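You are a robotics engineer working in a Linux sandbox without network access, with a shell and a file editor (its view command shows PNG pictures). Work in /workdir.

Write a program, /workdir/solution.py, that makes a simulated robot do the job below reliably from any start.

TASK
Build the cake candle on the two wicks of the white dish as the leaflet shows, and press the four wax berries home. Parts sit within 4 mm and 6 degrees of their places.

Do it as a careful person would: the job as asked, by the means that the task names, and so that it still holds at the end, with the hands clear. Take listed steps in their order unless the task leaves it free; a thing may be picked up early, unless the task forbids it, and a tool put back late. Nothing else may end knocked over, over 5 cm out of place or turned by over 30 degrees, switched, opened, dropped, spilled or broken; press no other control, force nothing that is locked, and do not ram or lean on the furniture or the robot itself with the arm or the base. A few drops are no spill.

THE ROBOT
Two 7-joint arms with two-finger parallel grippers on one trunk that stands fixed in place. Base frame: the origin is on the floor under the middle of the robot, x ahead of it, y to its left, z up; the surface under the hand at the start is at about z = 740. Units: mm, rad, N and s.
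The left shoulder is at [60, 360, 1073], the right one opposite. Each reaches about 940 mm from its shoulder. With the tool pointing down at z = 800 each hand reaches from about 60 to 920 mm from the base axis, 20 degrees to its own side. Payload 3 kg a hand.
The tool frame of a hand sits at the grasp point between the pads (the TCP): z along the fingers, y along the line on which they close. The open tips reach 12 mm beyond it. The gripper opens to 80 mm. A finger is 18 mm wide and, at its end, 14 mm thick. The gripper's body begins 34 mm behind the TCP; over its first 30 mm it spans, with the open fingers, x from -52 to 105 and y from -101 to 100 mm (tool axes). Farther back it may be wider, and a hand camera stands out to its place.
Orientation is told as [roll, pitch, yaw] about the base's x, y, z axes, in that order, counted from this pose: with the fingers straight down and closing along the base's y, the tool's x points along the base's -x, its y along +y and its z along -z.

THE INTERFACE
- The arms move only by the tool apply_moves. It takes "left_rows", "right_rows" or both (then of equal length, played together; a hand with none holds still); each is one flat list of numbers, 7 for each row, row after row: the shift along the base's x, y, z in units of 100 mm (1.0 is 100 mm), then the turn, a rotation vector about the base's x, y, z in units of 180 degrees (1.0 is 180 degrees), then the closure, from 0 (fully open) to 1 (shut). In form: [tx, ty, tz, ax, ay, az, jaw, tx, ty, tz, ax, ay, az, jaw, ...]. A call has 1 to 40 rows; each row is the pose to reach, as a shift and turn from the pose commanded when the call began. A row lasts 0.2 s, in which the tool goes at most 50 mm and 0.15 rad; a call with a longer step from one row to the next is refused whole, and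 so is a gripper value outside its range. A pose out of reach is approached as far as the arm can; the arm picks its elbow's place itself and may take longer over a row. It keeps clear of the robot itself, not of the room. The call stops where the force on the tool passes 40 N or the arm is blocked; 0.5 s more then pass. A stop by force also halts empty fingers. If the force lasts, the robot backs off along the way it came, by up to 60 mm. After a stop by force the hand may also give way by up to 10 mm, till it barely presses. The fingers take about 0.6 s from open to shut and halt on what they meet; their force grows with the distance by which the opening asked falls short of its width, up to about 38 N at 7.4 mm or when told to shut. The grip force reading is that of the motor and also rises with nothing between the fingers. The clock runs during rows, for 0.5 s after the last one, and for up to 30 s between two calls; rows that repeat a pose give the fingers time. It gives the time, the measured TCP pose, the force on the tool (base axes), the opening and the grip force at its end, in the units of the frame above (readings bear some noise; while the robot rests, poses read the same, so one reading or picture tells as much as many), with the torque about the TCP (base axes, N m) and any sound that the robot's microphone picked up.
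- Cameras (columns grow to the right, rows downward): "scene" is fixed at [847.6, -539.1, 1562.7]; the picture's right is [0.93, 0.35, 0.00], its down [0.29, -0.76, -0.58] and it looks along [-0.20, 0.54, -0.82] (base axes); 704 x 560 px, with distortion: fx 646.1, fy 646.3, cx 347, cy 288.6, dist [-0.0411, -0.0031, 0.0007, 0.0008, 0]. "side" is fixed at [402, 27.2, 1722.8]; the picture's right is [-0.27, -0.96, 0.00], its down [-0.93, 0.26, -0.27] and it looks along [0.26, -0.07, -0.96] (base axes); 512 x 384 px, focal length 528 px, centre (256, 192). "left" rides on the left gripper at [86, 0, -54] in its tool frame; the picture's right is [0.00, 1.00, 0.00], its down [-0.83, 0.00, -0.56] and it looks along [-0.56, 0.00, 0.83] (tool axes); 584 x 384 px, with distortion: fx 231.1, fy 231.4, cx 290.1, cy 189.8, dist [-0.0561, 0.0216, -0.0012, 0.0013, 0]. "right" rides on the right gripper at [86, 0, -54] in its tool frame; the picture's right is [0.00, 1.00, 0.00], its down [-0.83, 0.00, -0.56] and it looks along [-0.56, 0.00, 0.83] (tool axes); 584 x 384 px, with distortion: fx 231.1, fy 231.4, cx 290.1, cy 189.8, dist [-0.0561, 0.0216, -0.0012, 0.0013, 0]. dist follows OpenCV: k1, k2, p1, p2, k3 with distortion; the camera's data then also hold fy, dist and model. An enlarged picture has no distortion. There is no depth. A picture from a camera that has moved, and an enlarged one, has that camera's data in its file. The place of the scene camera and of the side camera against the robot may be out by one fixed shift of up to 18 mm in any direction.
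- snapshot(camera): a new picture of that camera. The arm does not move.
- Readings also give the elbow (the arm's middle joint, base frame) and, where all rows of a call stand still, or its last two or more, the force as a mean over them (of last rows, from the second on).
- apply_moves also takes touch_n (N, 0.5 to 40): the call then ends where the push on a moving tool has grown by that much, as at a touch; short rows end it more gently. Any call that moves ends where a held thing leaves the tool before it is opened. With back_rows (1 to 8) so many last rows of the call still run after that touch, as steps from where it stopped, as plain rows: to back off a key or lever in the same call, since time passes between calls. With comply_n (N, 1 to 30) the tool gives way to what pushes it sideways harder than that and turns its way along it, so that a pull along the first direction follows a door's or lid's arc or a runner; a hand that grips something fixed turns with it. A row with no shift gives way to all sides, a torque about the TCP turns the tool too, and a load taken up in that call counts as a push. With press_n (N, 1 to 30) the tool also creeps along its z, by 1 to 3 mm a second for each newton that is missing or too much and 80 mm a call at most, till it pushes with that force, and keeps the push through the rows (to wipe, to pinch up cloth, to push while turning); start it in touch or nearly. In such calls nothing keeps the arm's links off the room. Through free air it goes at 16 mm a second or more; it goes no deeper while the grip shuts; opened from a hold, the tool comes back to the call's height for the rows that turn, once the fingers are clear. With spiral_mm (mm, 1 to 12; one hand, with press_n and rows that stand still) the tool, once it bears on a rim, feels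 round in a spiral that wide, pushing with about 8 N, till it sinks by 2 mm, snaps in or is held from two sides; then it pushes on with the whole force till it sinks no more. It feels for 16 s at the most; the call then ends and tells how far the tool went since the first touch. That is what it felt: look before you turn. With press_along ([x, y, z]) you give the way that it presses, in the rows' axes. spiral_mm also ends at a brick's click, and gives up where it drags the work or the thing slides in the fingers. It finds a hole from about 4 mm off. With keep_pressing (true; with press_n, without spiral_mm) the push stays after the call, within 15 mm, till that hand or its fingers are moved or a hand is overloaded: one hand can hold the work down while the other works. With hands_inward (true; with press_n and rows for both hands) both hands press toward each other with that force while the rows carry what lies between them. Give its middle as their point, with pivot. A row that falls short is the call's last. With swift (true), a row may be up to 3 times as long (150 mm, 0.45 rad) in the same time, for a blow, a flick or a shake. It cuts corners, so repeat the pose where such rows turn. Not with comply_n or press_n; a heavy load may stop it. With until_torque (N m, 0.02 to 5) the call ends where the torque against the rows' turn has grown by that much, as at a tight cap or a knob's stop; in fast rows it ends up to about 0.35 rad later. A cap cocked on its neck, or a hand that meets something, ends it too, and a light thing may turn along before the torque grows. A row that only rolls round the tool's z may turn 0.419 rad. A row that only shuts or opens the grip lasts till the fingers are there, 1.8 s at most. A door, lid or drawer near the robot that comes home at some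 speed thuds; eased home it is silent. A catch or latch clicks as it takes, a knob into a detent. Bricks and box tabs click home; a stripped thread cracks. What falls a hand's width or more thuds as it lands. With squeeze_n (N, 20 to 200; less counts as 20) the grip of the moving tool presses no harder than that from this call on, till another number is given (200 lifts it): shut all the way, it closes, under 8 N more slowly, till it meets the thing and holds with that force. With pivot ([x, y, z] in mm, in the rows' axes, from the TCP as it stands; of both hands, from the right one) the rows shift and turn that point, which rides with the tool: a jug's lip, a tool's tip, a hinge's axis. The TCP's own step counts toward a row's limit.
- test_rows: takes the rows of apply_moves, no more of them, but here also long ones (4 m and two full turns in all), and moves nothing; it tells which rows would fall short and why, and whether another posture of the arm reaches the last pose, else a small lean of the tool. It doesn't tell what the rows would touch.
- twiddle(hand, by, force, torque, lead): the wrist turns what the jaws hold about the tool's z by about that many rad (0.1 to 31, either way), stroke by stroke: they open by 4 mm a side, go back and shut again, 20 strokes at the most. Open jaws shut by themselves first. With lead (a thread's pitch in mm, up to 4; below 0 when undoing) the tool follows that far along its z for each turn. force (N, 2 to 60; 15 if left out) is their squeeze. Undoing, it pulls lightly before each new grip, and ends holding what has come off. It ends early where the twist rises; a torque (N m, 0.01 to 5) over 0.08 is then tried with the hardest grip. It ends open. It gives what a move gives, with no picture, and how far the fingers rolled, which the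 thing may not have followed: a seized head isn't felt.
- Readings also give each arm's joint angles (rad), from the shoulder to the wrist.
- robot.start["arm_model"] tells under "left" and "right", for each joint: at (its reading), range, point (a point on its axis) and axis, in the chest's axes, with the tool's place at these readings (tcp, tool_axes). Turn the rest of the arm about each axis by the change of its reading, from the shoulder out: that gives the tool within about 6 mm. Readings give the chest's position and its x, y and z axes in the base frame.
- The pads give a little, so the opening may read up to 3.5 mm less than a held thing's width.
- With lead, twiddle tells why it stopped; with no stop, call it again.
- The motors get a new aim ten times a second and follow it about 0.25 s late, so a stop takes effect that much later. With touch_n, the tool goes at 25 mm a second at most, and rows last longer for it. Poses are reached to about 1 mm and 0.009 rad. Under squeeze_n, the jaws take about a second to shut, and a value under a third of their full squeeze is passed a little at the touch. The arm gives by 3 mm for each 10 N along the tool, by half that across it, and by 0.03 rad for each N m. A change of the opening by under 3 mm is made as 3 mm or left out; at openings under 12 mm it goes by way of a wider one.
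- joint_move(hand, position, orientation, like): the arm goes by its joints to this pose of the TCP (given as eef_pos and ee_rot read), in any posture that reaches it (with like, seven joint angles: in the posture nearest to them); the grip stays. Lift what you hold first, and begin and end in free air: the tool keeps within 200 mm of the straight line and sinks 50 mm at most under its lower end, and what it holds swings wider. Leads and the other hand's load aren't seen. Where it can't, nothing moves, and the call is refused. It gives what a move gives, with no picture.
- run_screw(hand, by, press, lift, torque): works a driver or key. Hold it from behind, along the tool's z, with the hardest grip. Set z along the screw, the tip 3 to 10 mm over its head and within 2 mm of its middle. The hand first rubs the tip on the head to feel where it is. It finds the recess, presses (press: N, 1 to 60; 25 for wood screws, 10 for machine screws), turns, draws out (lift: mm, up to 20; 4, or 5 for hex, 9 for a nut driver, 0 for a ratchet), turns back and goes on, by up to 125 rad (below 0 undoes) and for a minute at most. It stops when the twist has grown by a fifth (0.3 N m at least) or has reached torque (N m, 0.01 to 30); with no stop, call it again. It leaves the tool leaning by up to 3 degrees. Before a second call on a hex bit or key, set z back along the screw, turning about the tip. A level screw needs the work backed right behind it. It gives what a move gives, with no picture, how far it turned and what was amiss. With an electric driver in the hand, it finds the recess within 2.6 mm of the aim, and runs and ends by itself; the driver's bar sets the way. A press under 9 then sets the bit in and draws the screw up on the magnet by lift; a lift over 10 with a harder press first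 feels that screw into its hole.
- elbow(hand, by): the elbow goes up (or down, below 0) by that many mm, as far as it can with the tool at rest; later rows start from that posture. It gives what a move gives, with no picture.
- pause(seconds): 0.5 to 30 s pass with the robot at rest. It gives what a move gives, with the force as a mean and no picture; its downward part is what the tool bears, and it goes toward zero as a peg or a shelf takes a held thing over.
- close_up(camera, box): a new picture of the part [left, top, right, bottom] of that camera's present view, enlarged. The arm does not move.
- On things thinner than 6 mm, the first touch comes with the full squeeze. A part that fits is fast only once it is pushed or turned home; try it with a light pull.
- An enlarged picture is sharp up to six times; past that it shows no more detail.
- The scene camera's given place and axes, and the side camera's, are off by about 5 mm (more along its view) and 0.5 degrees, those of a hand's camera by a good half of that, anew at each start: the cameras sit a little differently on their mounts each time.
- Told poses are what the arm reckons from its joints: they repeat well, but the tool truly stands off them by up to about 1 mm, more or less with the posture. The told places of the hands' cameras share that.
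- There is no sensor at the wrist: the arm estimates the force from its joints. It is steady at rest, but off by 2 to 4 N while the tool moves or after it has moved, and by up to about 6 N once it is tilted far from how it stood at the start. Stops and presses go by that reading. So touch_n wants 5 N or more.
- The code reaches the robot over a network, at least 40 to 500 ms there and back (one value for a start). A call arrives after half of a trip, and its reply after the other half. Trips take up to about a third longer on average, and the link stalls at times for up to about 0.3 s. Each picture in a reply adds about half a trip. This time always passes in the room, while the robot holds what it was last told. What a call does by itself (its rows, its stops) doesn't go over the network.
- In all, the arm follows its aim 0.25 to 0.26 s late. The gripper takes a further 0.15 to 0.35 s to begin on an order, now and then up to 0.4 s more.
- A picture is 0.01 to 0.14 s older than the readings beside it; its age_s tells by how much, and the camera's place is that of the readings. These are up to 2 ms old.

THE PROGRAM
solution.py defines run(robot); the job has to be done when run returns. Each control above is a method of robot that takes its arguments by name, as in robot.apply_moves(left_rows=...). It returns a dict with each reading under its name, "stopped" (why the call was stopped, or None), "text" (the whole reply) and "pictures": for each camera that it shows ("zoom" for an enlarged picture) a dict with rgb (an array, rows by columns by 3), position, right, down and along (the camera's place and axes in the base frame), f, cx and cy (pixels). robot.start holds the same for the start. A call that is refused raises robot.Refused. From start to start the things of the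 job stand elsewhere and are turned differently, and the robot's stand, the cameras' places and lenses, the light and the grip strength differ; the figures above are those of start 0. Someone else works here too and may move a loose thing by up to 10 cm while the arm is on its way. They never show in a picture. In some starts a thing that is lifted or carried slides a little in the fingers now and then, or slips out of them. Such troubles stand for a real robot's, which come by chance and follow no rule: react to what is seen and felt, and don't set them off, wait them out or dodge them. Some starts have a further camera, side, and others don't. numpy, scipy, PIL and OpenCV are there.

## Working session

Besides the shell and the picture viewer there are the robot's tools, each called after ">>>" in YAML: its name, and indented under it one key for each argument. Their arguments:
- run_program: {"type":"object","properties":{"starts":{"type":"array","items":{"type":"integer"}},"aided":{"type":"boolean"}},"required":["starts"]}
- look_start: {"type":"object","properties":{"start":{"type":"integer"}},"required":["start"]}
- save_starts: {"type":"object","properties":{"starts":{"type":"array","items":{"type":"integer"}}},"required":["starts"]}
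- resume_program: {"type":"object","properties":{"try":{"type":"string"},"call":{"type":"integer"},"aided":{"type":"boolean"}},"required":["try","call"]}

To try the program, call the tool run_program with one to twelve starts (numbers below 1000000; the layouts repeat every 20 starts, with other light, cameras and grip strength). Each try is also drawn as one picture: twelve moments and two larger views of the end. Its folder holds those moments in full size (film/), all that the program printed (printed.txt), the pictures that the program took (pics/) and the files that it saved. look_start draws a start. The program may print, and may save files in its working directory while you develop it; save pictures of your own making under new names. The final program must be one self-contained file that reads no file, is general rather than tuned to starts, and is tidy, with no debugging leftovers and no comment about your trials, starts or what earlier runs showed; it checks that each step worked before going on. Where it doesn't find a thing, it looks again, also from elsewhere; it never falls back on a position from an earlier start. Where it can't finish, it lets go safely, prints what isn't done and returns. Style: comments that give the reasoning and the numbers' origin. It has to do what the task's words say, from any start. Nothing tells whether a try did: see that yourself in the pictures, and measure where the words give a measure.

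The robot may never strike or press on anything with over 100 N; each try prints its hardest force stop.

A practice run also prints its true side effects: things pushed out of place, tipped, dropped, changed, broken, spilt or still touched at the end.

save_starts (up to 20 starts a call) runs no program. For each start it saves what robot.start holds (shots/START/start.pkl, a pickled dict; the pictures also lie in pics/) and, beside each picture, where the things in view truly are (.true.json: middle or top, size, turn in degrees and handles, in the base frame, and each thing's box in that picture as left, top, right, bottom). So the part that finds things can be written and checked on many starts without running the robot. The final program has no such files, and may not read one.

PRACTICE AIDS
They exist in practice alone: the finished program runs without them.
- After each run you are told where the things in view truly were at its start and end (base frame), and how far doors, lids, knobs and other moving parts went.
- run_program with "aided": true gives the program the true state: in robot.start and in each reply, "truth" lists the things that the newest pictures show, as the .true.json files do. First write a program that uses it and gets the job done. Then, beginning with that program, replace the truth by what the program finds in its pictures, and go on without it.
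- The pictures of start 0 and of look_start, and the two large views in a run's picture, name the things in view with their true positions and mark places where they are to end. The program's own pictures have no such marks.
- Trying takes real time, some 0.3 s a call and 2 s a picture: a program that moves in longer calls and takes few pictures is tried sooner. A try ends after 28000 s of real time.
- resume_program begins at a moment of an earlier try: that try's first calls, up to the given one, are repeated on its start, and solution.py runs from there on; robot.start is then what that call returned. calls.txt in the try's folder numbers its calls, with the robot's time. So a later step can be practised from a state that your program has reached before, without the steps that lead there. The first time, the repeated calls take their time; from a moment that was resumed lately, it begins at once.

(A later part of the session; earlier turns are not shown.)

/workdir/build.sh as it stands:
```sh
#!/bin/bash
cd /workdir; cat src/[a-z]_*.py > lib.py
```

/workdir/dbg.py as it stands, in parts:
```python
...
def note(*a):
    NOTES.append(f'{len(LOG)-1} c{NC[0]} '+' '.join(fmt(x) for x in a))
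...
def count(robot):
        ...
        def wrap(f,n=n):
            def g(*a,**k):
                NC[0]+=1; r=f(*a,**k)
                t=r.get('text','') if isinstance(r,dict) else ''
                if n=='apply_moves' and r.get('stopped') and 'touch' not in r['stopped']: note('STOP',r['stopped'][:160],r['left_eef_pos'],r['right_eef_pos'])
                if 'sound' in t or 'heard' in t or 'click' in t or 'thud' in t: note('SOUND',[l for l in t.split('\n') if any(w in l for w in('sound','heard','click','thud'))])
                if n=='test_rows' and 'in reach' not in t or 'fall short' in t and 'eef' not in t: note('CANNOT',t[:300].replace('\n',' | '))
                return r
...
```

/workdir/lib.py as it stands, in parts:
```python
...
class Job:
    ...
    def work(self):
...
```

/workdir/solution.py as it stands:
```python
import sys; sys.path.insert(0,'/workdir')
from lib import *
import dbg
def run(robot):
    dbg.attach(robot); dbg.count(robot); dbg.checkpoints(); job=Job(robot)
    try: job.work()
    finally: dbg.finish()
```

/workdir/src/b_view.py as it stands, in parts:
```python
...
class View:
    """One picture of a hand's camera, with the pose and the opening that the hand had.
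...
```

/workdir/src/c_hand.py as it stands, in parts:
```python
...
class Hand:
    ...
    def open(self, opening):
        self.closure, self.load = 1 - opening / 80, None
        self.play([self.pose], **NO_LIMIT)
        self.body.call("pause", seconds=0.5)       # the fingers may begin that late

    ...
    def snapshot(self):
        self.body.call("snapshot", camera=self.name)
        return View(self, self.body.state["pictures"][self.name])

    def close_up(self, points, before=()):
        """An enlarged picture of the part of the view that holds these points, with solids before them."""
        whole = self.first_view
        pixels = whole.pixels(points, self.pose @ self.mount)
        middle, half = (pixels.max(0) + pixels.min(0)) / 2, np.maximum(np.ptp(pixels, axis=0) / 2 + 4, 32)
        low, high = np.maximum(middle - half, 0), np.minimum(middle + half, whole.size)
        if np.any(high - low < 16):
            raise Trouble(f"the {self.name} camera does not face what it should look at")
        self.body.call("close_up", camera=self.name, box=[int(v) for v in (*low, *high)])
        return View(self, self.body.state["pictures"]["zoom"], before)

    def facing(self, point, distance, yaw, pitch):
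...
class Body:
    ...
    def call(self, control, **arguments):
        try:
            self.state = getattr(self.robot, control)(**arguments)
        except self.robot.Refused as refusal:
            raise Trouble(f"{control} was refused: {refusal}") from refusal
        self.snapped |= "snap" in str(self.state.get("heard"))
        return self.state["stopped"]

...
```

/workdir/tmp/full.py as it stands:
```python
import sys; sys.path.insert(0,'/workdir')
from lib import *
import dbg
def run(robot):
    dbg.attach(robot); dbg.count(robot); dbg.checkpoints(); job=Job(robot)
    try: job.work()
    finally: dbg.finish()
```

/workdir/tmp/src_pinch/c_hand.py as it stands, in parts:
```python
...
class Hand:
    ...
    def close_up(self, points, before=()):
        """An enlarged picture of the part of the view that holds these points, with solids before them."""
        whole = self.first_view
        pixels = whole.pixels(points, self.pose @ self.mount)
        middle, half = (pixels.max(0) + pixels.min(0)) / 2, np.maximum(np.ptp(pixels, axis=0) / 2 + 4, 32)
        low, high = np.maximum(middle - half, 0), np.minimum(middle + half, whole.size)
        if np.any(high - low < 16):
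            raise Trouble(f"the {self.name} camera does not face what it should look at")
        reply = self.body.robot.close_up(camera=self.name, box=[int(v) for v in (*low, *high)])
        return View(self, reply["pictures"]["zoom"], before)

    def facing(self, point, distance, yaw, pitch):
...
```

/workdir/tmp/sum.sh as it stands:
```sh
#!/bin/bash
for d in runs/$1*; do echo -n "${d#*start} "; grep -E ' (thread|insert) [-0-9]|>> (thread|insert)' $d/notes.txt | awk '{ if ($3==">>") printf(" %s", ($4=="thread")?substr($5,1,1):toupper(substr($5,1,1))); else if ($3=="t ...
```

>>> run_program:
  starts: [80,89,74,81]

```text
start 80: the program crashed; ended at 9 s after 6 calls; force stops 0; side effects: none; picture: runs/044_start80/film.png
truly, at the start (base frame, mm): wicked cake dish middle [635.0, -15.0, 787.0], turned -90.0 degrees; brown wax sponge middle [675.0, 143.0, 747.0], turned -164.0 degrees; wax cream layer middle [677.0, -152.0, 745.0], turned -174.0 degrees; pink wax sponge middle [466.0, -216.0, 747.0], turned -151.0 degrees; wax cream layer middle [454.0, -44.0, 745.0], turned -114.0 degrees; yellow wax sponge middle [528.0, 162.0, 747.0], turned 119.0 degrees; green wax icing middle [681.0, -266.0, 746.0], turned 72.0 degrees; wax strawberry middle [831.0, 9.0, 750.0], turned 8.0 degrees; wax blackberry middle [775.0, 60.0, 749.0], turned -116.0 degrees; wax blackberry middle [770.0, -212.0, 749.0], turned 177.0 degrees; wax strawberry middle [838.0, -196.0, 750.0], turned -179.0 degrees; red tape gun middle [604.0, 325.0, 769.0], turned 0.0 degrees; unwicked tin middle [620.0, -408.0, 753.0], turned -90.0 degrees; unwicked tin middle [712.0, -408.0, 753.0], turned -90.0 degrees; unwicked tin middle [620.0, -500.0, 753.0], turned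 -90.0 degrees; berry block middle [740.0, -15.0, 748.0], turned -90.0 degrees
truly, at the end (base frame, mm): wicked cake dish middle [635.0, -15.0, 787.0], turned -90.0 degrees; brown wax sponge middle [675.0, 143.0, 747.0], turned -164.0 degrees; wax cream layer middle [677.0, -152.0, 745.0], turned -174.0 degrees; pink wax sponge middle [466.0, -216.0, 747.0], turned -151.0 degrees; wax cream layer middle [454.0, -44.0, 745.0], turned -114.0 degrees; yellow wax sponge middle [528.0, 162.0, 747.0], turned 119.0 degrees; green wax icing middle [681.0, -266.0, 746.0], turned 72.0 degrees; wax strawberry middle [831.0, 9.0, 750.0], turned 8.0 degrees; wax blackberry middle [775.0, 60.0, 749.0], turned -116.0 degrees; wax blackberry middle [770.0, -212.0, 749.0], turned 177.0 degrees; wax strawberry middle [838.0, -196.0, 750.0], turned -179.0 degrees; red tape gun middle [604.0, 325.0, 769.0], turned 0.0 degrees; unwicked tin middle [620.0, -408.0, 753.0], turned -90.0 degrees; unwicked tin middle [620.0, -500.0, 753.0], turned -90.0 degrees; berry block middle [740.0, -15.0, 748.0], turned -90.0 degrees; unwicked tin middle [712.0, -408.0, 753.0], turned -90.0 degrees
truly, parts that move: brown carton right bottom flap turns from 90 (shut) to 0 (open) degrees: -0 at the start, -0 to -0 on the way, -0 at the end; brown carton back bottom flap turns from 90 (shut) to 0 (open) degrees: 0 at the start, 0 to 0 on the way, 0 at the end; brown carton right wall turns from 90 (shut) to 0 (open) degrees: 2 at the start, 2 to 2 on the way, 2 at the end
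Traceback (most recent call last):
  File "solution.py", line 6, in run
    try: job.work()
         ~~~~~~~~^^
  File "/workdir/lib.py", line 1669, in work
    if all(self.achieve(lambda: scene.stacked > level, self.add_layer) for level in range(len(ORDER))):
       ~~~^^^^^^^^^^^^^^^^^^^^^^^^^^^^^^^^^^^^^^^^^^^^^^^^^^^^^^^^^^^^^^^^^^^^^^^^^^^^^^^^^^^^^^^^^^^^
  File "/workdir/lib.py", line 1669, in <genexpr>
    if all(self.achieve(lambda: scene.stacked > level, self.add_layer) for level in range(len(ORDER))):
           ~~~~~~~~~~~~^^^^^^^^^^^^^^^^^^^^^^^^^^^^^^^^^^^^^^^^^^^^^^^
  File "/workdir/lib.py", line 1656, in achieve
    self.survey()
    ~~~~~~~~~~~^^
  File "/workdir/lib.py", line 1114, in survey
    own.append(hand.snapshot())
               ~~~~~~~~~~~~~^^
  File "/workdir/lib.py", line 465, in snapshot
    return View(self, self.body.state["pictures"][self.name])
  File "/workdir/dbg.py", line 8, in init
    oi(s,hand,picture,before); s.n=len(LOG)
    ~~^^^^^^^^^^^^^^^^^^^^^^^
  File "/workdir/lib.py", line 172, in __init__
    self.opening = hand.opening
                   ^^^^^^^^^^^^
  File "/workdir/lib.py", line 335, in opening
    return float(self.reading("gripper_width"))
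                 ~~~~~~~~~~~~^^^^^^^^^^^^^^^^^
  File "/workdir/lib.py", line 326, in reading
    return np.array(self.body.state[f"{self.name}_{key}"], float)
                    ~~~~~~~~~~~~~~~^^^^^^^^^^^^^^^^^^^^^^
KeyError: 'left_gripper_width'

start 89: the program crashed; ended at 8 s after 6 calls; force stops 0; side effects: none; picture: runs/044_start89/film.png
truly, at the start (base frame, mm): wicked cake dish middle [528.0, -181.0, 787.0], turned -89.0 degrees; brown wax sponge middle [669.0, 235.0, 747.0], turned 25.0 degrees; wax cream layer middle [509.0, 44.0, 745.0], turned -104.0 degrees; pink wax sponge middle [408.0, -193.0, 747.0], turned 85.0 degrees; wax cream layer middle [502.0, 187.0, 745.0], turned 7.0 degrees; yellow wax sponge middle [506.0, 266.0, 747.0], turned 0.0 degrees; green wax icing middle [638.0, -43.0, 746.0], turned 80.0 degrees; wax strawberry middle [704.0, -160.0, 750.0], turned -1.0 degrees; wax blackberry middle [810.0, 145.0, 749.0], turned -90.0 degrees; wax blackberry middle [802.0, -27.0, 749.0], turned -82.0 degrees; wax strawberry middle [739.0, -82.0, 750.0], turned -91.0 degrees; unwicked tin middle [620.0, -358.0, 753.0], turned -90.0 degrees; red tape gun middle [604.0, 375.0, 769.0], turned 0.0 degrees; unwicked tin middle [712.0, -358.0, 753.0], turned -90.0 degrees; unwicked tin middle [620.0, -450.0, 753.0], turned -90.0 degrees; unwicked tin middle [712.0, -450.0, 753.0], turned -90.0 degrees
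truly, at the end (base frame, mm): wicked cake dish middle [528.0, -181.0, 787.0], turned -89.0 degrees; brown wax sponge middle [669.0, 235.0, 747.0], turned 25.0 degrees; wax cream layer middle [509.0, 44.0, 745.0], turned -104.0 degrees; pink wax sponge middle [408.0, -193.0, 747.0], turned 85.0 degrees; wax cream layer middle [502.0, 187.0, 745.0], turned 7.0 degrees; yellow wax sponge middle [506.0, 266.0, 747.0], turned 0.0 degrees; green wax icing middle [638.0, -43.0, 746.0], turned 80.0 degrees; wax strawberry middle [704.0, -160.0, 750.0], turned -1.0 degrees; wax blackberry middle [810.0, 145.0, 749.0], turned -90.0 degrees; wax blackberry middle [802.0, -27.0, 749.0], turned -82.0 degrees; wax strawberry middle [739.0, -82.0, 750.0], turned -91.0 degrees; red tape gun middle [604.0, 375.0, 769.0], turned 0.0 degrees; berry block middle [740.0, 35.0, 748.0], turned -90.0 degrees; unwicked tin middle [620.0, -450.0, 753.0], turned -90.0 degrees; unwicked tin middle [620.0, -358.0, 753.0], turned -90.0 degrees; unwicked tin middle [712.0, -450.0, 753.0], turned -90.0 degrees
truly, parts that move: brown carton right bottom flap turns from 90 (shut) to 0 (open) degrees: -0 at the start, -0 to -0 on the way, -0 at the end; brown carton back bottom flap turns from 90 (shut) to 0 (open) degrees: 0 at the start, 0 to 0 on the way, 0 at the end
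Traceback (most recent call last):
  File "solution.py", line 6, in run
    try: job.work()
         ~~~~~~~~^^
  File "/workdir/lib.py", line 1669, in work
    if all(self.achieve(lambda: scene.stacked > level, self.add_layer) for level in range(len(ORDER))):
       ~~~^^^^^^^^^^^^^^^^^^^^^^^^^^^^^^^^^^^^^^^^^^^^^^^^^^^^^^^^^^^^^^^^^^^^^^^^^^^^^^^^^^^^^^^^^^^^
  File "/workdir/lib.py", line 1669, in <genexpr>
    if all(self.achieve(lambda: scene.stacked > level, self.add_layer) for level in range(len(ORDER))):
           ~~~~~~~~~~~~^^^^^^^^^^^^^^^^^^^^^^^^^^^^^^^^^^^^^^^^^^^^^^^
  File "/workdir/lib.py", line 1656, in achieve
    self.survey()
    ~~~~~~~~~~~^^
  File "/workdir/lib.py", line 1114, in survey
    own.append(hand.snapshot())
               ~~~~~~~~~~~~~^^
  File "/workdir/lib.py", line 465, in snapshot
    return View(self, self.body.state["pictures"][self.name])
  File "/workdir/dbg.py", line 8, in init
    oi(s,hand,picture,before); s.n=len(LOG)
    ~~^^^^^^^^^^^^^^^^^^^^^^^
  File "/workdir/lib.py", line 172, in __init__
    self.opening = hand.opening
                   ^^^^^^^^^^^^
  File "/workdir/lib.py", line 335, in opening
    return float(self.reading("gripper_width"))
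                 ~~~~~~~~~~~~^^^^^^^^^^^^^^^^^
  File "/workdir/lib.py", line 326, in reading
    return np.array(self.body.state[f"{self.name}_{key}"], float)
                    ~~~~~~~~~~~~~~~^^^^^^^^^^^^^^^^^^^^^^
KeyError: 'left_gripper_width'

start 74: the program crashed; ended at 9 s after 6 calls; force stops 0; side effects: none; picture: runs/044_start74/film.png
truly, at the start (base frame, mm): wicked cake dish middle [635.0, 35.0, 787.0], turned -90.0 degrees; brown wax sponge middle [693.0, 227.0, 747.0], turned 153.0 degrees; wax cream layer middle [762.0, -189.0, 745.0], turned -136.0 degrees; pink wax sponge middle [566.0, -127.0, 747.0], turned 101.0 degrees; wax cream layer middle [537.0, 163.0, 745.0], turned -1.0 degrees; yellow wax sponge middle [530.0, 253.0, 747.0], turned -15.0 degrees; green wax icing middle [498.0, 18.0, 746.0], turned 162.0 degrees; wax strawberry middle [548.0, 94.0, 750.0], turned -143.0 degrees; wax blackberry middle [742.0, -89.0, 749.0], turned -29.0 degrees; wax blackberry middle [833.0, -99.0, 749.0], turned -127.0 degrees; wax strawberry middle [790.0, 45.0, 750.0], turned 7.0 degrees; red tape gun middle [603.0, 376.0, 769.0], turned 0.0 degrees; unwicked tin middle [620.0, -358.0, 753.0], turned -90.0 degrees; berry block middle [740.0, 35.0, 748.0], turned -90.0 degrees; cake candle leaflet middle [926.0, 120.0, 873.0], turned -93.0 degrees; unwicked tin middle [712.0, -358.0, 753.0], turned -90.0 degrees
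truly, at the end (base frame, mm): wicked cake dish middle [635.0, 35.0, 787.0], turned -90.0 degrees; brown wax sponge middle [693.0, 227.0, 747.0], turned 153.0 degrees; wax cream layer middle [762.0, -189.0, 745.0], turned -136.0 degrees; pink wax sponge middle [566.0, -127.0, 747.0], turned 101.0 degrees; wax cream layer middle [537.0, 163.0, 745.0], turned -1.0 degrees; yellow wax sponge middle [530.0, 253.0, 747.0], turned -15.0 degrees; green wax icing middle [498.0, 18.0, 746.0], turned 162.0 degrees; wax strawberry middle [548.0, 94.0, 750.0], turned -143.0 degrees; wax blackberry middle [742.0, -89.0, 749.0], turned -29.0 degrees; wax blackberry middle [833.0, -99.0, 749.0], turned -127.0 degrees; wax strawberry middle [790.0, 45.0, 750.0], turned 7.0 degrees; red tape gun middle [603.0, 376.0, 769.0], turned 0.0 degrees; berry block middle [740.0, 35.0, 748.0], turned -90.0 degrees; unwicked tin middle [620.0, -450.0, 753.0], turned -90.0 degrees; unwicked tin middle [620.0, -358.0, 753.0], turned -90.0 degrees; cake candle leaflet middle [926.0, 120.0, 873.0], turned -93.0 degrees
truly, parts that move: brown carton back bottom flap turns from 90 (shut) to 0 (open) degrees: 0 at the start, 0 to 0 on the way, 0 at the end; brown carton right wall turns from 90 (shut) to 0 (open) degrees: 2 at the start, 2 to 2 on the way, 2 at the end
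Traceback (most recent call last):
  File "solution.py", line 6, in run
    try: job.work()
         ~~~~~~~~^^
  File "/workdir/lib.py", line 1669, in work
    if all(self.achieve(lambda: scene.stacked > level, self.add_layer) for level in range(len(ORDER))):
       ~~~^^^^^^^^^^^^^^^^^^^^^^^^^^^^^^^^^^^^^^^^^^^^^^^^^^^^^^^^^^^^^^^^^^^^^^^^^^^^^^^^^^^^^^^^^^^^
  File "/workdir/lib.py", line 1669, in <genexpr>
    if all(self.achieve(lambda: scene.stacked > level, self.add_layer) for level in range(len(ORDER))):
           ~~~~~~~~~~~~^^^^^^^^^^^^^^^^^^^^^^^^^^^^^^^^^^^^^^^^^^^^^^^
  File "/workdir/lib.py", line 1656, in achieve
    self.survey()
    ~~~~~~~~~~~^^
  File "/workdir/lib.py", line 1114, in survey
    own.append(hand.snapshot())
               ~~~~~~~~~~~~~^^
  File "/workdir/lib.py", line 465, in snapshot
    return View(self, self.body.state["pictures"][self.name])
  File "/workdir/dbg.py", line 8, in init
    oi(s,hand,picture,before); s.n=len(LOG)
    ~~^^^^^^^^^^^^^^^^^^^^^^^
  File "/workdir/lib.py", line 172, in __init__
    self.opening = hand.opening
                   ^^^^^^^^^^^^
  File "/workdir/lib.py", line 335, in opening
    return float(self.reading("gripper_width"))
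                 ~~~~~~~~~~~~^^^^^^^^^^^^^^^^^
  File "/workdir/lib.py", line 326, in reading
    return np.array(self.body.state[f"{self.name}_{key}"], float)
                    ~~~~~~~~~~~~~~~^^^^^^^^^^^^^^^^^^^^^^
KeyError: 'left_gripper_width'

start 81: the program crashed; ended at 8 s after 6 calls; force stops 0; side effects: none; picture: runs/044_start81/film.png
truly, at the start (base frame, mm): wicked cake dish middle [691.0, -63.0, 787.0], turned -86.0 degrees; brown wax sponge middle [783.0, 109.0, 747.0], turned -153.0 degrees; wax cream layer middle [558.0, -184.0, 745.0], turned 162.0 degrees; pink wax sponge middle [504.0, -310.0, 747.0], turned -127.0 degrees; wax cream layer middle [533.0, -52.0, 745.0], turned 136.0 degrees; yellow wax sponge middle [543.0, 92.0, 747.0], turned 36.0 degrees; green wax icing middle [817.0, -283.0, 746.0], turned -61.0 degrees; wax strawberry middle [676.0, -185.0, 750.0], turned 92.0 degrees; wax blackberry middle [860.0, -16.0, 749.0], turned 172.0 degrees; wax blackberry middle [617.0, -117.0, 749.0], turned 67.0 degrees; wax strawberry middle [695.0, -276.0, 750.0], turned -172.0 degrees; red tape gun middle [654.0, 275.0, 769.0], turned 0.0 degrees; unwicked tin middle [670.0, -458.0, 753.0], turned -90.0 degrees
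truly, at the end (base frame, mm): wicked cake dish middle [691.0, -63.0, 787.0], turned -86.0 degrees; brown wax sponge middle [783.0, 109.0, 747.0], turned -153.0 degrees; wax cream layer middle [558.0, -184.0, 745.0], turned 162.0 degrees; pink wax sponge middle [504.0, -310.0, 747.0], turned -127.0 degrees; wax cream layer middle [533.0, -52.0, 745.0], turned 136.0 degrees; yellow wax sponge middle [543.0, 92.0, 747.0], turned 36.0 degrees; green wax icing middle [817.0, -283.0, 746.0], turned -61.0 degrees; wax strawberry middle [676.0, -185.0, 750.0], turned 92.0 degrees; wax blackberry middle [860.0, -16.0, 749.0], turned 172.0 degrees; wax blackberry middle [617.0, -117.0, 749.0], turned 67.0 degrees; wax strawberry middle [695.0, -276.0, 750.0], turned -172.0 degrees; red tape gun middle [654.0, 275.0, 769.0], turned 0.0 degrees; unwicked tin middle [670.0, -458.0, 753.0], turned -90.0 degrees; unwicked tin middle [670.0, -550.0, 753.0], turned -90.0 degrees; brown carton right wall middle [620.0, 455.0, 744.0], turned to 2.0 degrees (shut 90.0, open 0.0); brown carton right bottom flap middle [540.0, 455.0, 744.0], turned to -0.0 degrees (shut 90.0, open 0.0)
truly, parts that move: brown carton back bottom flap turns from 90 (shut) to 0 (open) degrees: 0 at the start, 0 to 0 on the way, 0 at the end; brown carton right bottom flap turns from 90 (shut) to 0 (open) degrees: -0 at the start, -0 to -0 on the way, -0 at the end; brown carton back wall turns from 90 (shut) to 0 (open) degrees: 178 at the start, 178 to 178 on the way, 178 at the end; brown carton right wall turns from 90 (shut) to 0 (open) degrees: 2 at the start, 2 to 2 on the way, 2 at the end
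Traceback (most recent call last):
  File "solution.py", line 6, in run
    try: job.work()
         ~~~~~~~~^^
  File "/workdir/lib.py", line 1669, in work
    if all(self.achieve(lambda: scene.stacked > level, self.add_layer) for level in range(len(ORDER))):
       ~~~^^^^^^^^^^^^^^^^^^^^^^^^^^^^^^^^^^^^^^^^^^^^^^^^^^^^^^^^^^^^^^^^^^^^^^^^^^^^^^^^^^^^^^^^^^^^
  File "/workdir/lib.py", line 1669, in <genexpr>
    if all(self.achieve(lambda: scene.stacked > level, self.add_layer) for level in range(len(ORDER))):
           ~~~~~~~~~~~~^^^^^^^^^^^^^^^^^^^^^^^^^^^^^^^^^^^^^^^^^^^^^^^
  File "/workdir/lib.py", line 1656, in achieve
    self.survey()
    ~~~~~~~~~~~^^
  File "/workdir/lib.py", line 1114, in survey
    own.append(hand.snapshot())
               ~~~~~~~~~~~~~^^
  File "/workdir/lib.py", line 465, in snapshot
    return View(self, self.body.state["pictures"][self.name])
  File "/workdir/dbg.py", line 8, in init
    oi(s,hand,picture,before); s.n=len(LOG)
    ~~^^^^^^^^^^^^^^^^^^^^^^^
  File "/workdir/lib.py", line 172, in __init__
    self.opening = hand.opening
                   ^^^^^^^^^^^^
  File "/workdir/lib.py", line 335, in opening
    return float(self.reading("gripper_width"))
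                 ~~~~~~~~~~~~^^^^^^^^^^^^^^^^^
  File "/workdir/lib.py", line 326, in reading
    return np.array(self.body.state[f"{self.name}_{key}"], float)
                    ~~~~~~~~~~~~~~~^^^^^^^^^^^^^^^^^^^^^^
KeyError: 'left_gripper_width'
```

```bash
cd /workdir && tmp/sum.sh 044 260
```

```text
74 
80 
81 
89 
```

```bash
cd /workdir && python - <<'E'
p='src/c_hand.py'; s=open(p).read()
s=s.replace('''        self.body.call("snapshot", camera=self.name)
        return View(self, self.body.state["pictures"][self.name])
''','''        return View(self, self.body.robot.snapshot(camera=self.name)["pictures"][self.name])
''')
s=s.replace('''        self.body.call("close_up", camera=self.name, box=[int(v) for v in (*low, *high)])
        return View(self, self.body.state["pictures"]["zoom"], before)
''','''        reply = self.body.robot.close_up(camera=self.name, box=[int(v) for v in (*low, *high)])
        return View(self, reply["pictures"]["zoom"], before)
''')
open(p,'w').write(s)
E
./build.sh
```

```text
(no output)
```

>>> run_program:
  starts: [80]

```text
start 80: the program ran to its end; ended at 902 s after 678 calls; force stops 0; side effects: none; picture: runs/045_start80/film.png
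truly, at the start (base frame, mm): wicked cake dish middle [635.0, -15.0, 787.0], turned -90.0 degrees; brown wax sponge middle [675.0, 143.0, 747.0], turned -164.0 degrees; wax cream layer middle [677.0, -152.0, 745.0], turned -174.0 degrees; pink wax sponge middle [466.0, -216.0, 747.0], turned -151.0 degrees; wax cream layer middle [454.0, -44.0, 745.0], turned -114.0 degrees; yellow wax sponge middle [528.0, 162.0, 747.0], turned 119.0 degrees; green wax icing middle [681.0, -266.0, 746.0], turned 72.0 degrees; wax strawberry middle [831.0, 9.0, 750.0], turned 8.0 degrees; wax blackberry middle [775.0, 60.0, 749.0], turned -116.0 degrees; wax blackberry middle [770.0, -212.0, 749.0], turned 177.0 degrees; wax strawberry middle [838.0, -196.0, 750.0], turned -179.0 degrees; red tape gun middle [604.0, 325.0, 769.0], turned 0.0 degrees; unwicked tin middle [620.0, -408.0, 753.0], turned -90.0 degrees; unwicked tin middle [712.0, -408.0, 753.0], turned -90.0 degrees; unwicked tin middle [620.0, -500.0, 753.0], turned -90.0 degrees; berry block middle [740.0, -15.0, 748.0], turned -90.0 degrees
truly, at the end (base frame, mm): wicked cake dish middle [635.0, -15.0, 787.0], turned -90.0 degrees; brown wax sponge middle [636.0, -15.0, 756.0], turned 90.0 degrees; wax cream layer middle [635.0, -16.0, 768.0], turned 90.0 degrees; pink wax sponge middle [634.0, -15.0, 780.0], turned 90.0 degrees; wax cream layer middle [636.0, -15.0, 792.0], turned -89.0 degrees; yellow wax sponge middle [635.0, -15.0, 804.0], turned 91.0 degrees; green wax icing middle [635.0, -15.0, 816.0], turned 91.0 degrees; wax strawberry middle [635.0, -63.0, 829.0], turned 14.0 degrees; wax blackberry middle [635.0, -28.0, 827.0], turned -74.0 degrees; wax blackberry middle [634.0, -2.0, 827.0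], turned -88.0 degrees; wax strawberry middle [634.0, 33.0, 829.0], turned -119.0 degrees; brown carton right bottom flap middle [490.0, 505.0, 744.0], turned to -0.0 degrees (shut 90.0, open 0.0); brown carton back bottom flap middle [486.0, 535.0, 750.0], turned to 0.0 degrees (shut 90.0, open 0.0); brown carton right wall middle [570.0, 505.0, 744.0], turned to 2.0 degrees (shut 90.0, open 0.0); red tape gun middle [604.0, 325.0, 769.0], turned 0.0 degrees; unwicked tin middle [620.0, -408.0, 753.0], turned -90.0 degrees
truly, parts that move: brown carton right bottom flap turns from 90 (shut) to 0 (open) degrees: -0 at the start, -0 to -0 on the way, -0 at the end; brown carton back bottom flap turns from 90 (shut) to 0 (open) degrees: 0 at the start, 0 to 0 on the way, 0 at the end; brown carton right wall turns from 90 (shut) to 0 (open) degrees: 2 at the start, 2 to 2 on the way, 2 at the end; brown carton right top flap turns from 90 (shut) to 0 (open) degrees: -0 at the start, -0 to -0 on the way, -0 at the end; brown carton back wall turns from 90 (shut) to 0 (open) degrees: 178 at the start, 178 to 178 on the way, 178 at the end
The cake candle is built and its berries are home.
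```

```bash
cd /workdir && tmp/sum.sh 045 260
```

```text
80  lo ro lo lo ro ro Ro Ro Lo Ro
31 c210 STOP stopped in row 4 (left hand): the force on the tool changed by as much as was asked; the commanded pose now lies on the row's line, as far along as the tool got [464.8 -0.30 756.2] [479.7 -419.6 1050.1]
44 c307 STOP stopped in row 9 (right hand): the force on the tool changed by as much as was asked; the commanded pose now lies on the row's line, as far along as the tool go [480.5 419.8 1049.2] [634.6 -28.1 854.9]
57 c402 STOP stopped in row 11 (right hand): the force on the tool changed by as much as was asked; the commanded pose now lies on the row's line, as far along as the tool g [479.4 420.1 1049.9] [635.5 -0.90 855.0]
59 c435 STOP stopped in row 3 (left hand): the force on the tool changed by as much as was asked; the commanded pose now lies on the row's line, as far along as the tool got [465.2 0.10 759.4] [479.5 -419.1 1050.0]
74 c542 STOP stopped in row 10 (left hand): the force on the tool changed by as much as was asked; the commanded pose now lies on the row's line, as far along as the tool go [635.6 -63.6 858.7] [479.4 -420.3 1050.3]
76 c570 STOP stopped in row 4 (right hand): the force on the tool changed by as much as was asked; the commanded pose now lies on the row's line, as far along as the tool go [479.9 419.5 1050.5] [465.3 -0.50 755.6]
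89 c667 STOP stopped in row 9 (right hand): the force on the tool changed by as much as was asked; the commanded pose now lies on the row's line, as far along as the tool go [479.1 419.9 1049.5] [634.8 34.5 858.4]
```

```bash
cd /workdir && sed -i "s/and 'touch' not in r\['stopped'\]/and 'as much as was asked' not in r['stopped']/" dbg.py && grep -c "as much as was asked" dbg.py && ./build.sh && cp tmp/full.py solution.py && python -c "import lib" && grep -n "self.tool = " src/b_view.py && grep -E 'TROUBLE|>>|grasp|CANNOT' runs/042_start74/notes.txt | cut -c1-150 | sed -n 18,34p; grep -E 'TROUBLE|shut|>>|grasp|insert|under' runs/042_start89/notes.txt | cut -c1-130 | sed -n 56,90p
```

```text
1
18:        self.tool = hand.pose
59 c401 >> thread left
61 c417 >> add_berry -13.0 blackberry
63 c430 grasp right 0.31 True [737.5 -89.7 755.6] [0.00 -3.34 0.00] [6.98 3.11]
63 c436 >> stand_up right
67 c472 >> insert right -13.0
77 c542 >> press_home -13.0 blackberry
79 c557 >> add_berry 13.0 blackberry
79 c557 TROUBLE there is no room to take the blackberry
89 c584 >> add_berry 13.0 blackberry
91 c594 grasp right 9.17 False [833.7 -105.0 758.2] [0.00 52.0 0.00] [7.07 3.74]
97 c644 grasp right 4.03 False [468.4 -7.40 756.1] [0.00 0.00 0.00] [30.0 4.05]
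101 c678 grasp left 0.01 True [467.2 12.2 755.0] [-0.00 -2.49 0.00] [30.0 2.65]
101 c683 >> stand_up left
105 c719 >> insert left 13.0
110 c751 >> press_home 13.0 blackberry
112 c767 >> add_berry -48.0 strawberry
114 c780 grasp right 0.55 True [542.6 94.9 756.8] [-0.00 20.0 0.00] [10.6 2.43]
83 c565 shut 18.7 17.6
83 c566 >> stand_up right
83 c569 TROUBLE the right hand fell short by 66 mm and 1.93 rad (stopped in row 14 (right hand): the held thing left the tool; the
93 c598 >> add_berry -48.0 strawberry
95 c607 grasp left 1.21 True [682.3 -93.1 756.1] [0.00 -24.3 0.00] [14.9 1.42]
95 c611 shut 18.7 17.1
95 c612 >> stand_up left
97 c631 under 0.40 [1.70 -2.40 -0.50] 12.9
99 c650 >> insert left -48.0
104 c679 insert -0.13 [0.00 2.60 -0.40] 18.7 [0 0] [-0.95 0.08 0.84]
104 c681 >> press_home -48.0 strawberry
106 c700 >> add_berry 48.0 strawberry
108 c713 grasp left 0.55 True [733.7 -86.4 756.0] [0.00 27.3 0.00] [5.37 1.20]
108 c717 shut 18.7 18.0
108 c718 >> stand_up left
110 c734 under 0.19 [2.00 -0.90 -0.40] 12.1
112 c753 >> insert left 48.0
112 c759 TROUBLE the left hand fell short by 0 mm and 0.01 rad (stopped in row 8 (left hand): the held thing left the tool; the co
122 c791 >> add_berry 48.0 strawberry
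124 c800 grasp left 0.03 True [653.2 31.7 754.6] [0.00 9.98 0.00] [28.8 1.20]
124 c807 shut 19.1 17.2
124 c808 >> stand_up left
126 c823 under 0.50 [1.90 -1.20 -0.40] 12.5
128 c841 >> insert left 48.0
133 c871 insert 6.10 [-0.10 2.20 0.20] 19.1 [0 0] [-0.66 0.03 7.12]
138 c900 insert 0.65 [0.20 1.80 2.90] 19.1 [0 0] [-0.26 0.12 1.65]
138 c902 >> press_home 48.0 strawberry
```

```bash
cd /workdir && cat > final.sh <<'E'
#!/bin/bash
# Builds the self-contained solution.py: the sources less their note(...) lines.
cd /workdir; ./build.sh
{ grep -v -E '^\s*note\(' lib.py; printf '\n\ndef run(robot):\n    Job(robot).work()\n'; } > tmp/final.py
python -m py_compile tmp/final.py && cp tmp/final.py solution.py; grep -n 'note(' solution.py; wc -l solution.py
E
chmod +x final.sh; ./final.sh; tail -12 solution.py; python -m pyflakes solution.py 2>&1 | head
```

```text
1656 solution.py
                self.achieve(lambda: entry in scene.pressed, lambda: self.add_berry(*entry))
        for _ in range(3):
            with suppress(Trouble):
                self.clear_hands()
                break
        missing = [f"the {kind} layer" for kind in ORDER[scene.stacked:]]
        missing += [f"a {kind}" for along, kind in SOCKETS if (along, kind) not in scene.pressed]
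        print(f"Not done: {', '.join(missing)}." if missing else "The cake candle is built and its berries are home.")


def run(robot):
    Job(robot).work()
python3.13: No module named pyflakes
```

>>> run_program:
  starts: [92]

```text
start 92: the program ran to its end; ended at 884 s after 714 calls; force stops 0; side effects: none; picture: runs/046_start92/film.png
truly, at the start (base frame, mm): wicked cake dish middle [699.0, 55.0, 787.0], turned -81.0 degrees; brown wax sponge middle [750.0, 212.0, 747.0], turned -1.0 degrees; wax cream layer middle [536.0, -63.0, 745.0], turned -40.0 degrees; pink wax sponge middle [470.0, -211.0, 747.0], turned -137.0 degrees; wax cream layer middle [531.0, 118.0, 745.0], turned 1.0 degrees; yellow wax sponge middle [547.0, 234.0, 747.0], turned 1.0 degrees; green wax icing middle [830.0, -136.0, 746.0], turned 46.0 degrees; wax strawberry middle [872.0, 192.0, 750.0], turned -3.0 degrees; wax blackberry middle [729.0, 278.0, 749.0], turned 7.0 degrees; wax blackberry middle [579.0, 45.0, 749.0], turned -5.0 degrees; wax strawberry middle [853.0, 69.0, 750.0], turned 9.0 degrees; red tape gun middle [654.0, 375.0, 769.0], turned 0.0 degrees; brown carton right wall middle [620.0, 555.0, 744.0], turned to 2.0 degrees (shut 90.0, open 0.0); brown carton right bottom flap middle [540.0, 555.0, 744.0], turned to -0.0 degrees (shut 90.0, open 0.0); brown carton right top flap middle [700.0, 555.0, 744.0], turned to -0.0 degrees (shut 90.0, open 0.0); brown carton back wall middle [620.0, 585.0, 750.0], turned to 178.0 degrees (shut 90.0, open 0.0)
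truly, at the end (base frame, mm): wicked cake dish middle [699.0, 55.0, 787.0], turned -81.0 degrees; brown wax sponge middle [700.0, 56.0, 756.0], turned 99.0 degrees; wax cream layer middle [700.0, 55.0, 792.0], turned 99.0 degrees; pink wax sponge middle [699.0, 55.0, 780.0], turned -81.0 degrees; wax cream layer middle [700.0, 55.0, 768.0], turned 99.0 degrees; yellow wax sponge middle [699.0, 55.0, 804.0], turned -82.0 degrees; green wax icing middle [700.0, 56.0, 816.0], turned 98.0 degrees; wax strawberry middle [693.0, 103.0, 829.0], turned 22.0 degrees; wax blackberry middle [698.0, 68.0, 827.0], turned 53.0 degrees; wax blackberry middle [701.0, 43.0, 827.0], turned 83.0 degrees; wax strawberry middle [706.0, 8.0, 829.0], turned -97.0 degrees; brown carton right bottom flap middle [540.0, 555.0, 744.0], turned to -0.0 degrees (shut 90.0, open 0.0); red tape gun middle [654.0, 375.0, 769.0], turned 0.0 degrees; brown carton back bottom flap middle [536.0, 585.0, 750.0], turned to 0.0 degrees (shut 90.0, open 0.0); unwicked tin middle [670.0, -450.0, 753.0], turned -90.0 degrees; unwicked tin middle [670.0, -358.0, 753.0], turned -90.0 degrees
truly, parts that move: brown carton right wall turns from 90 (shut) to 0 (open) degrees: 2 at the start, 2 to 2 on the way, 2 at the end; brown carton right bottom flap turns from 90 (shut) to 0 (open) degrees: -0 at the start, -0 to -0 on the way, -0 at the end; brown carton right top flap turns from 90 (shut) to 0 (open) degrees: -0 at the start, -0 to -0 on the way, -0 at the end; brown carton back wall turns from 90 (shut) to 0 (open) degrees: 178 at the start, 178 to 178 on the way, 178 at the end; brown carton back bottom flap turns from 90 (shut) to 0 (open) degrees: 0 at the start, 0 to 0 on the way, 0 at the end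; brown carton back top flap turns from 90 (shut) to 0 (open) degrees: 0 at the start, 0 to 0 on the way, 0 at the end
The cake candle is built and its berries are home.
```

```bash
cd /workdir && cp tmp/full.py solution.py
```

```text
(no output)
```

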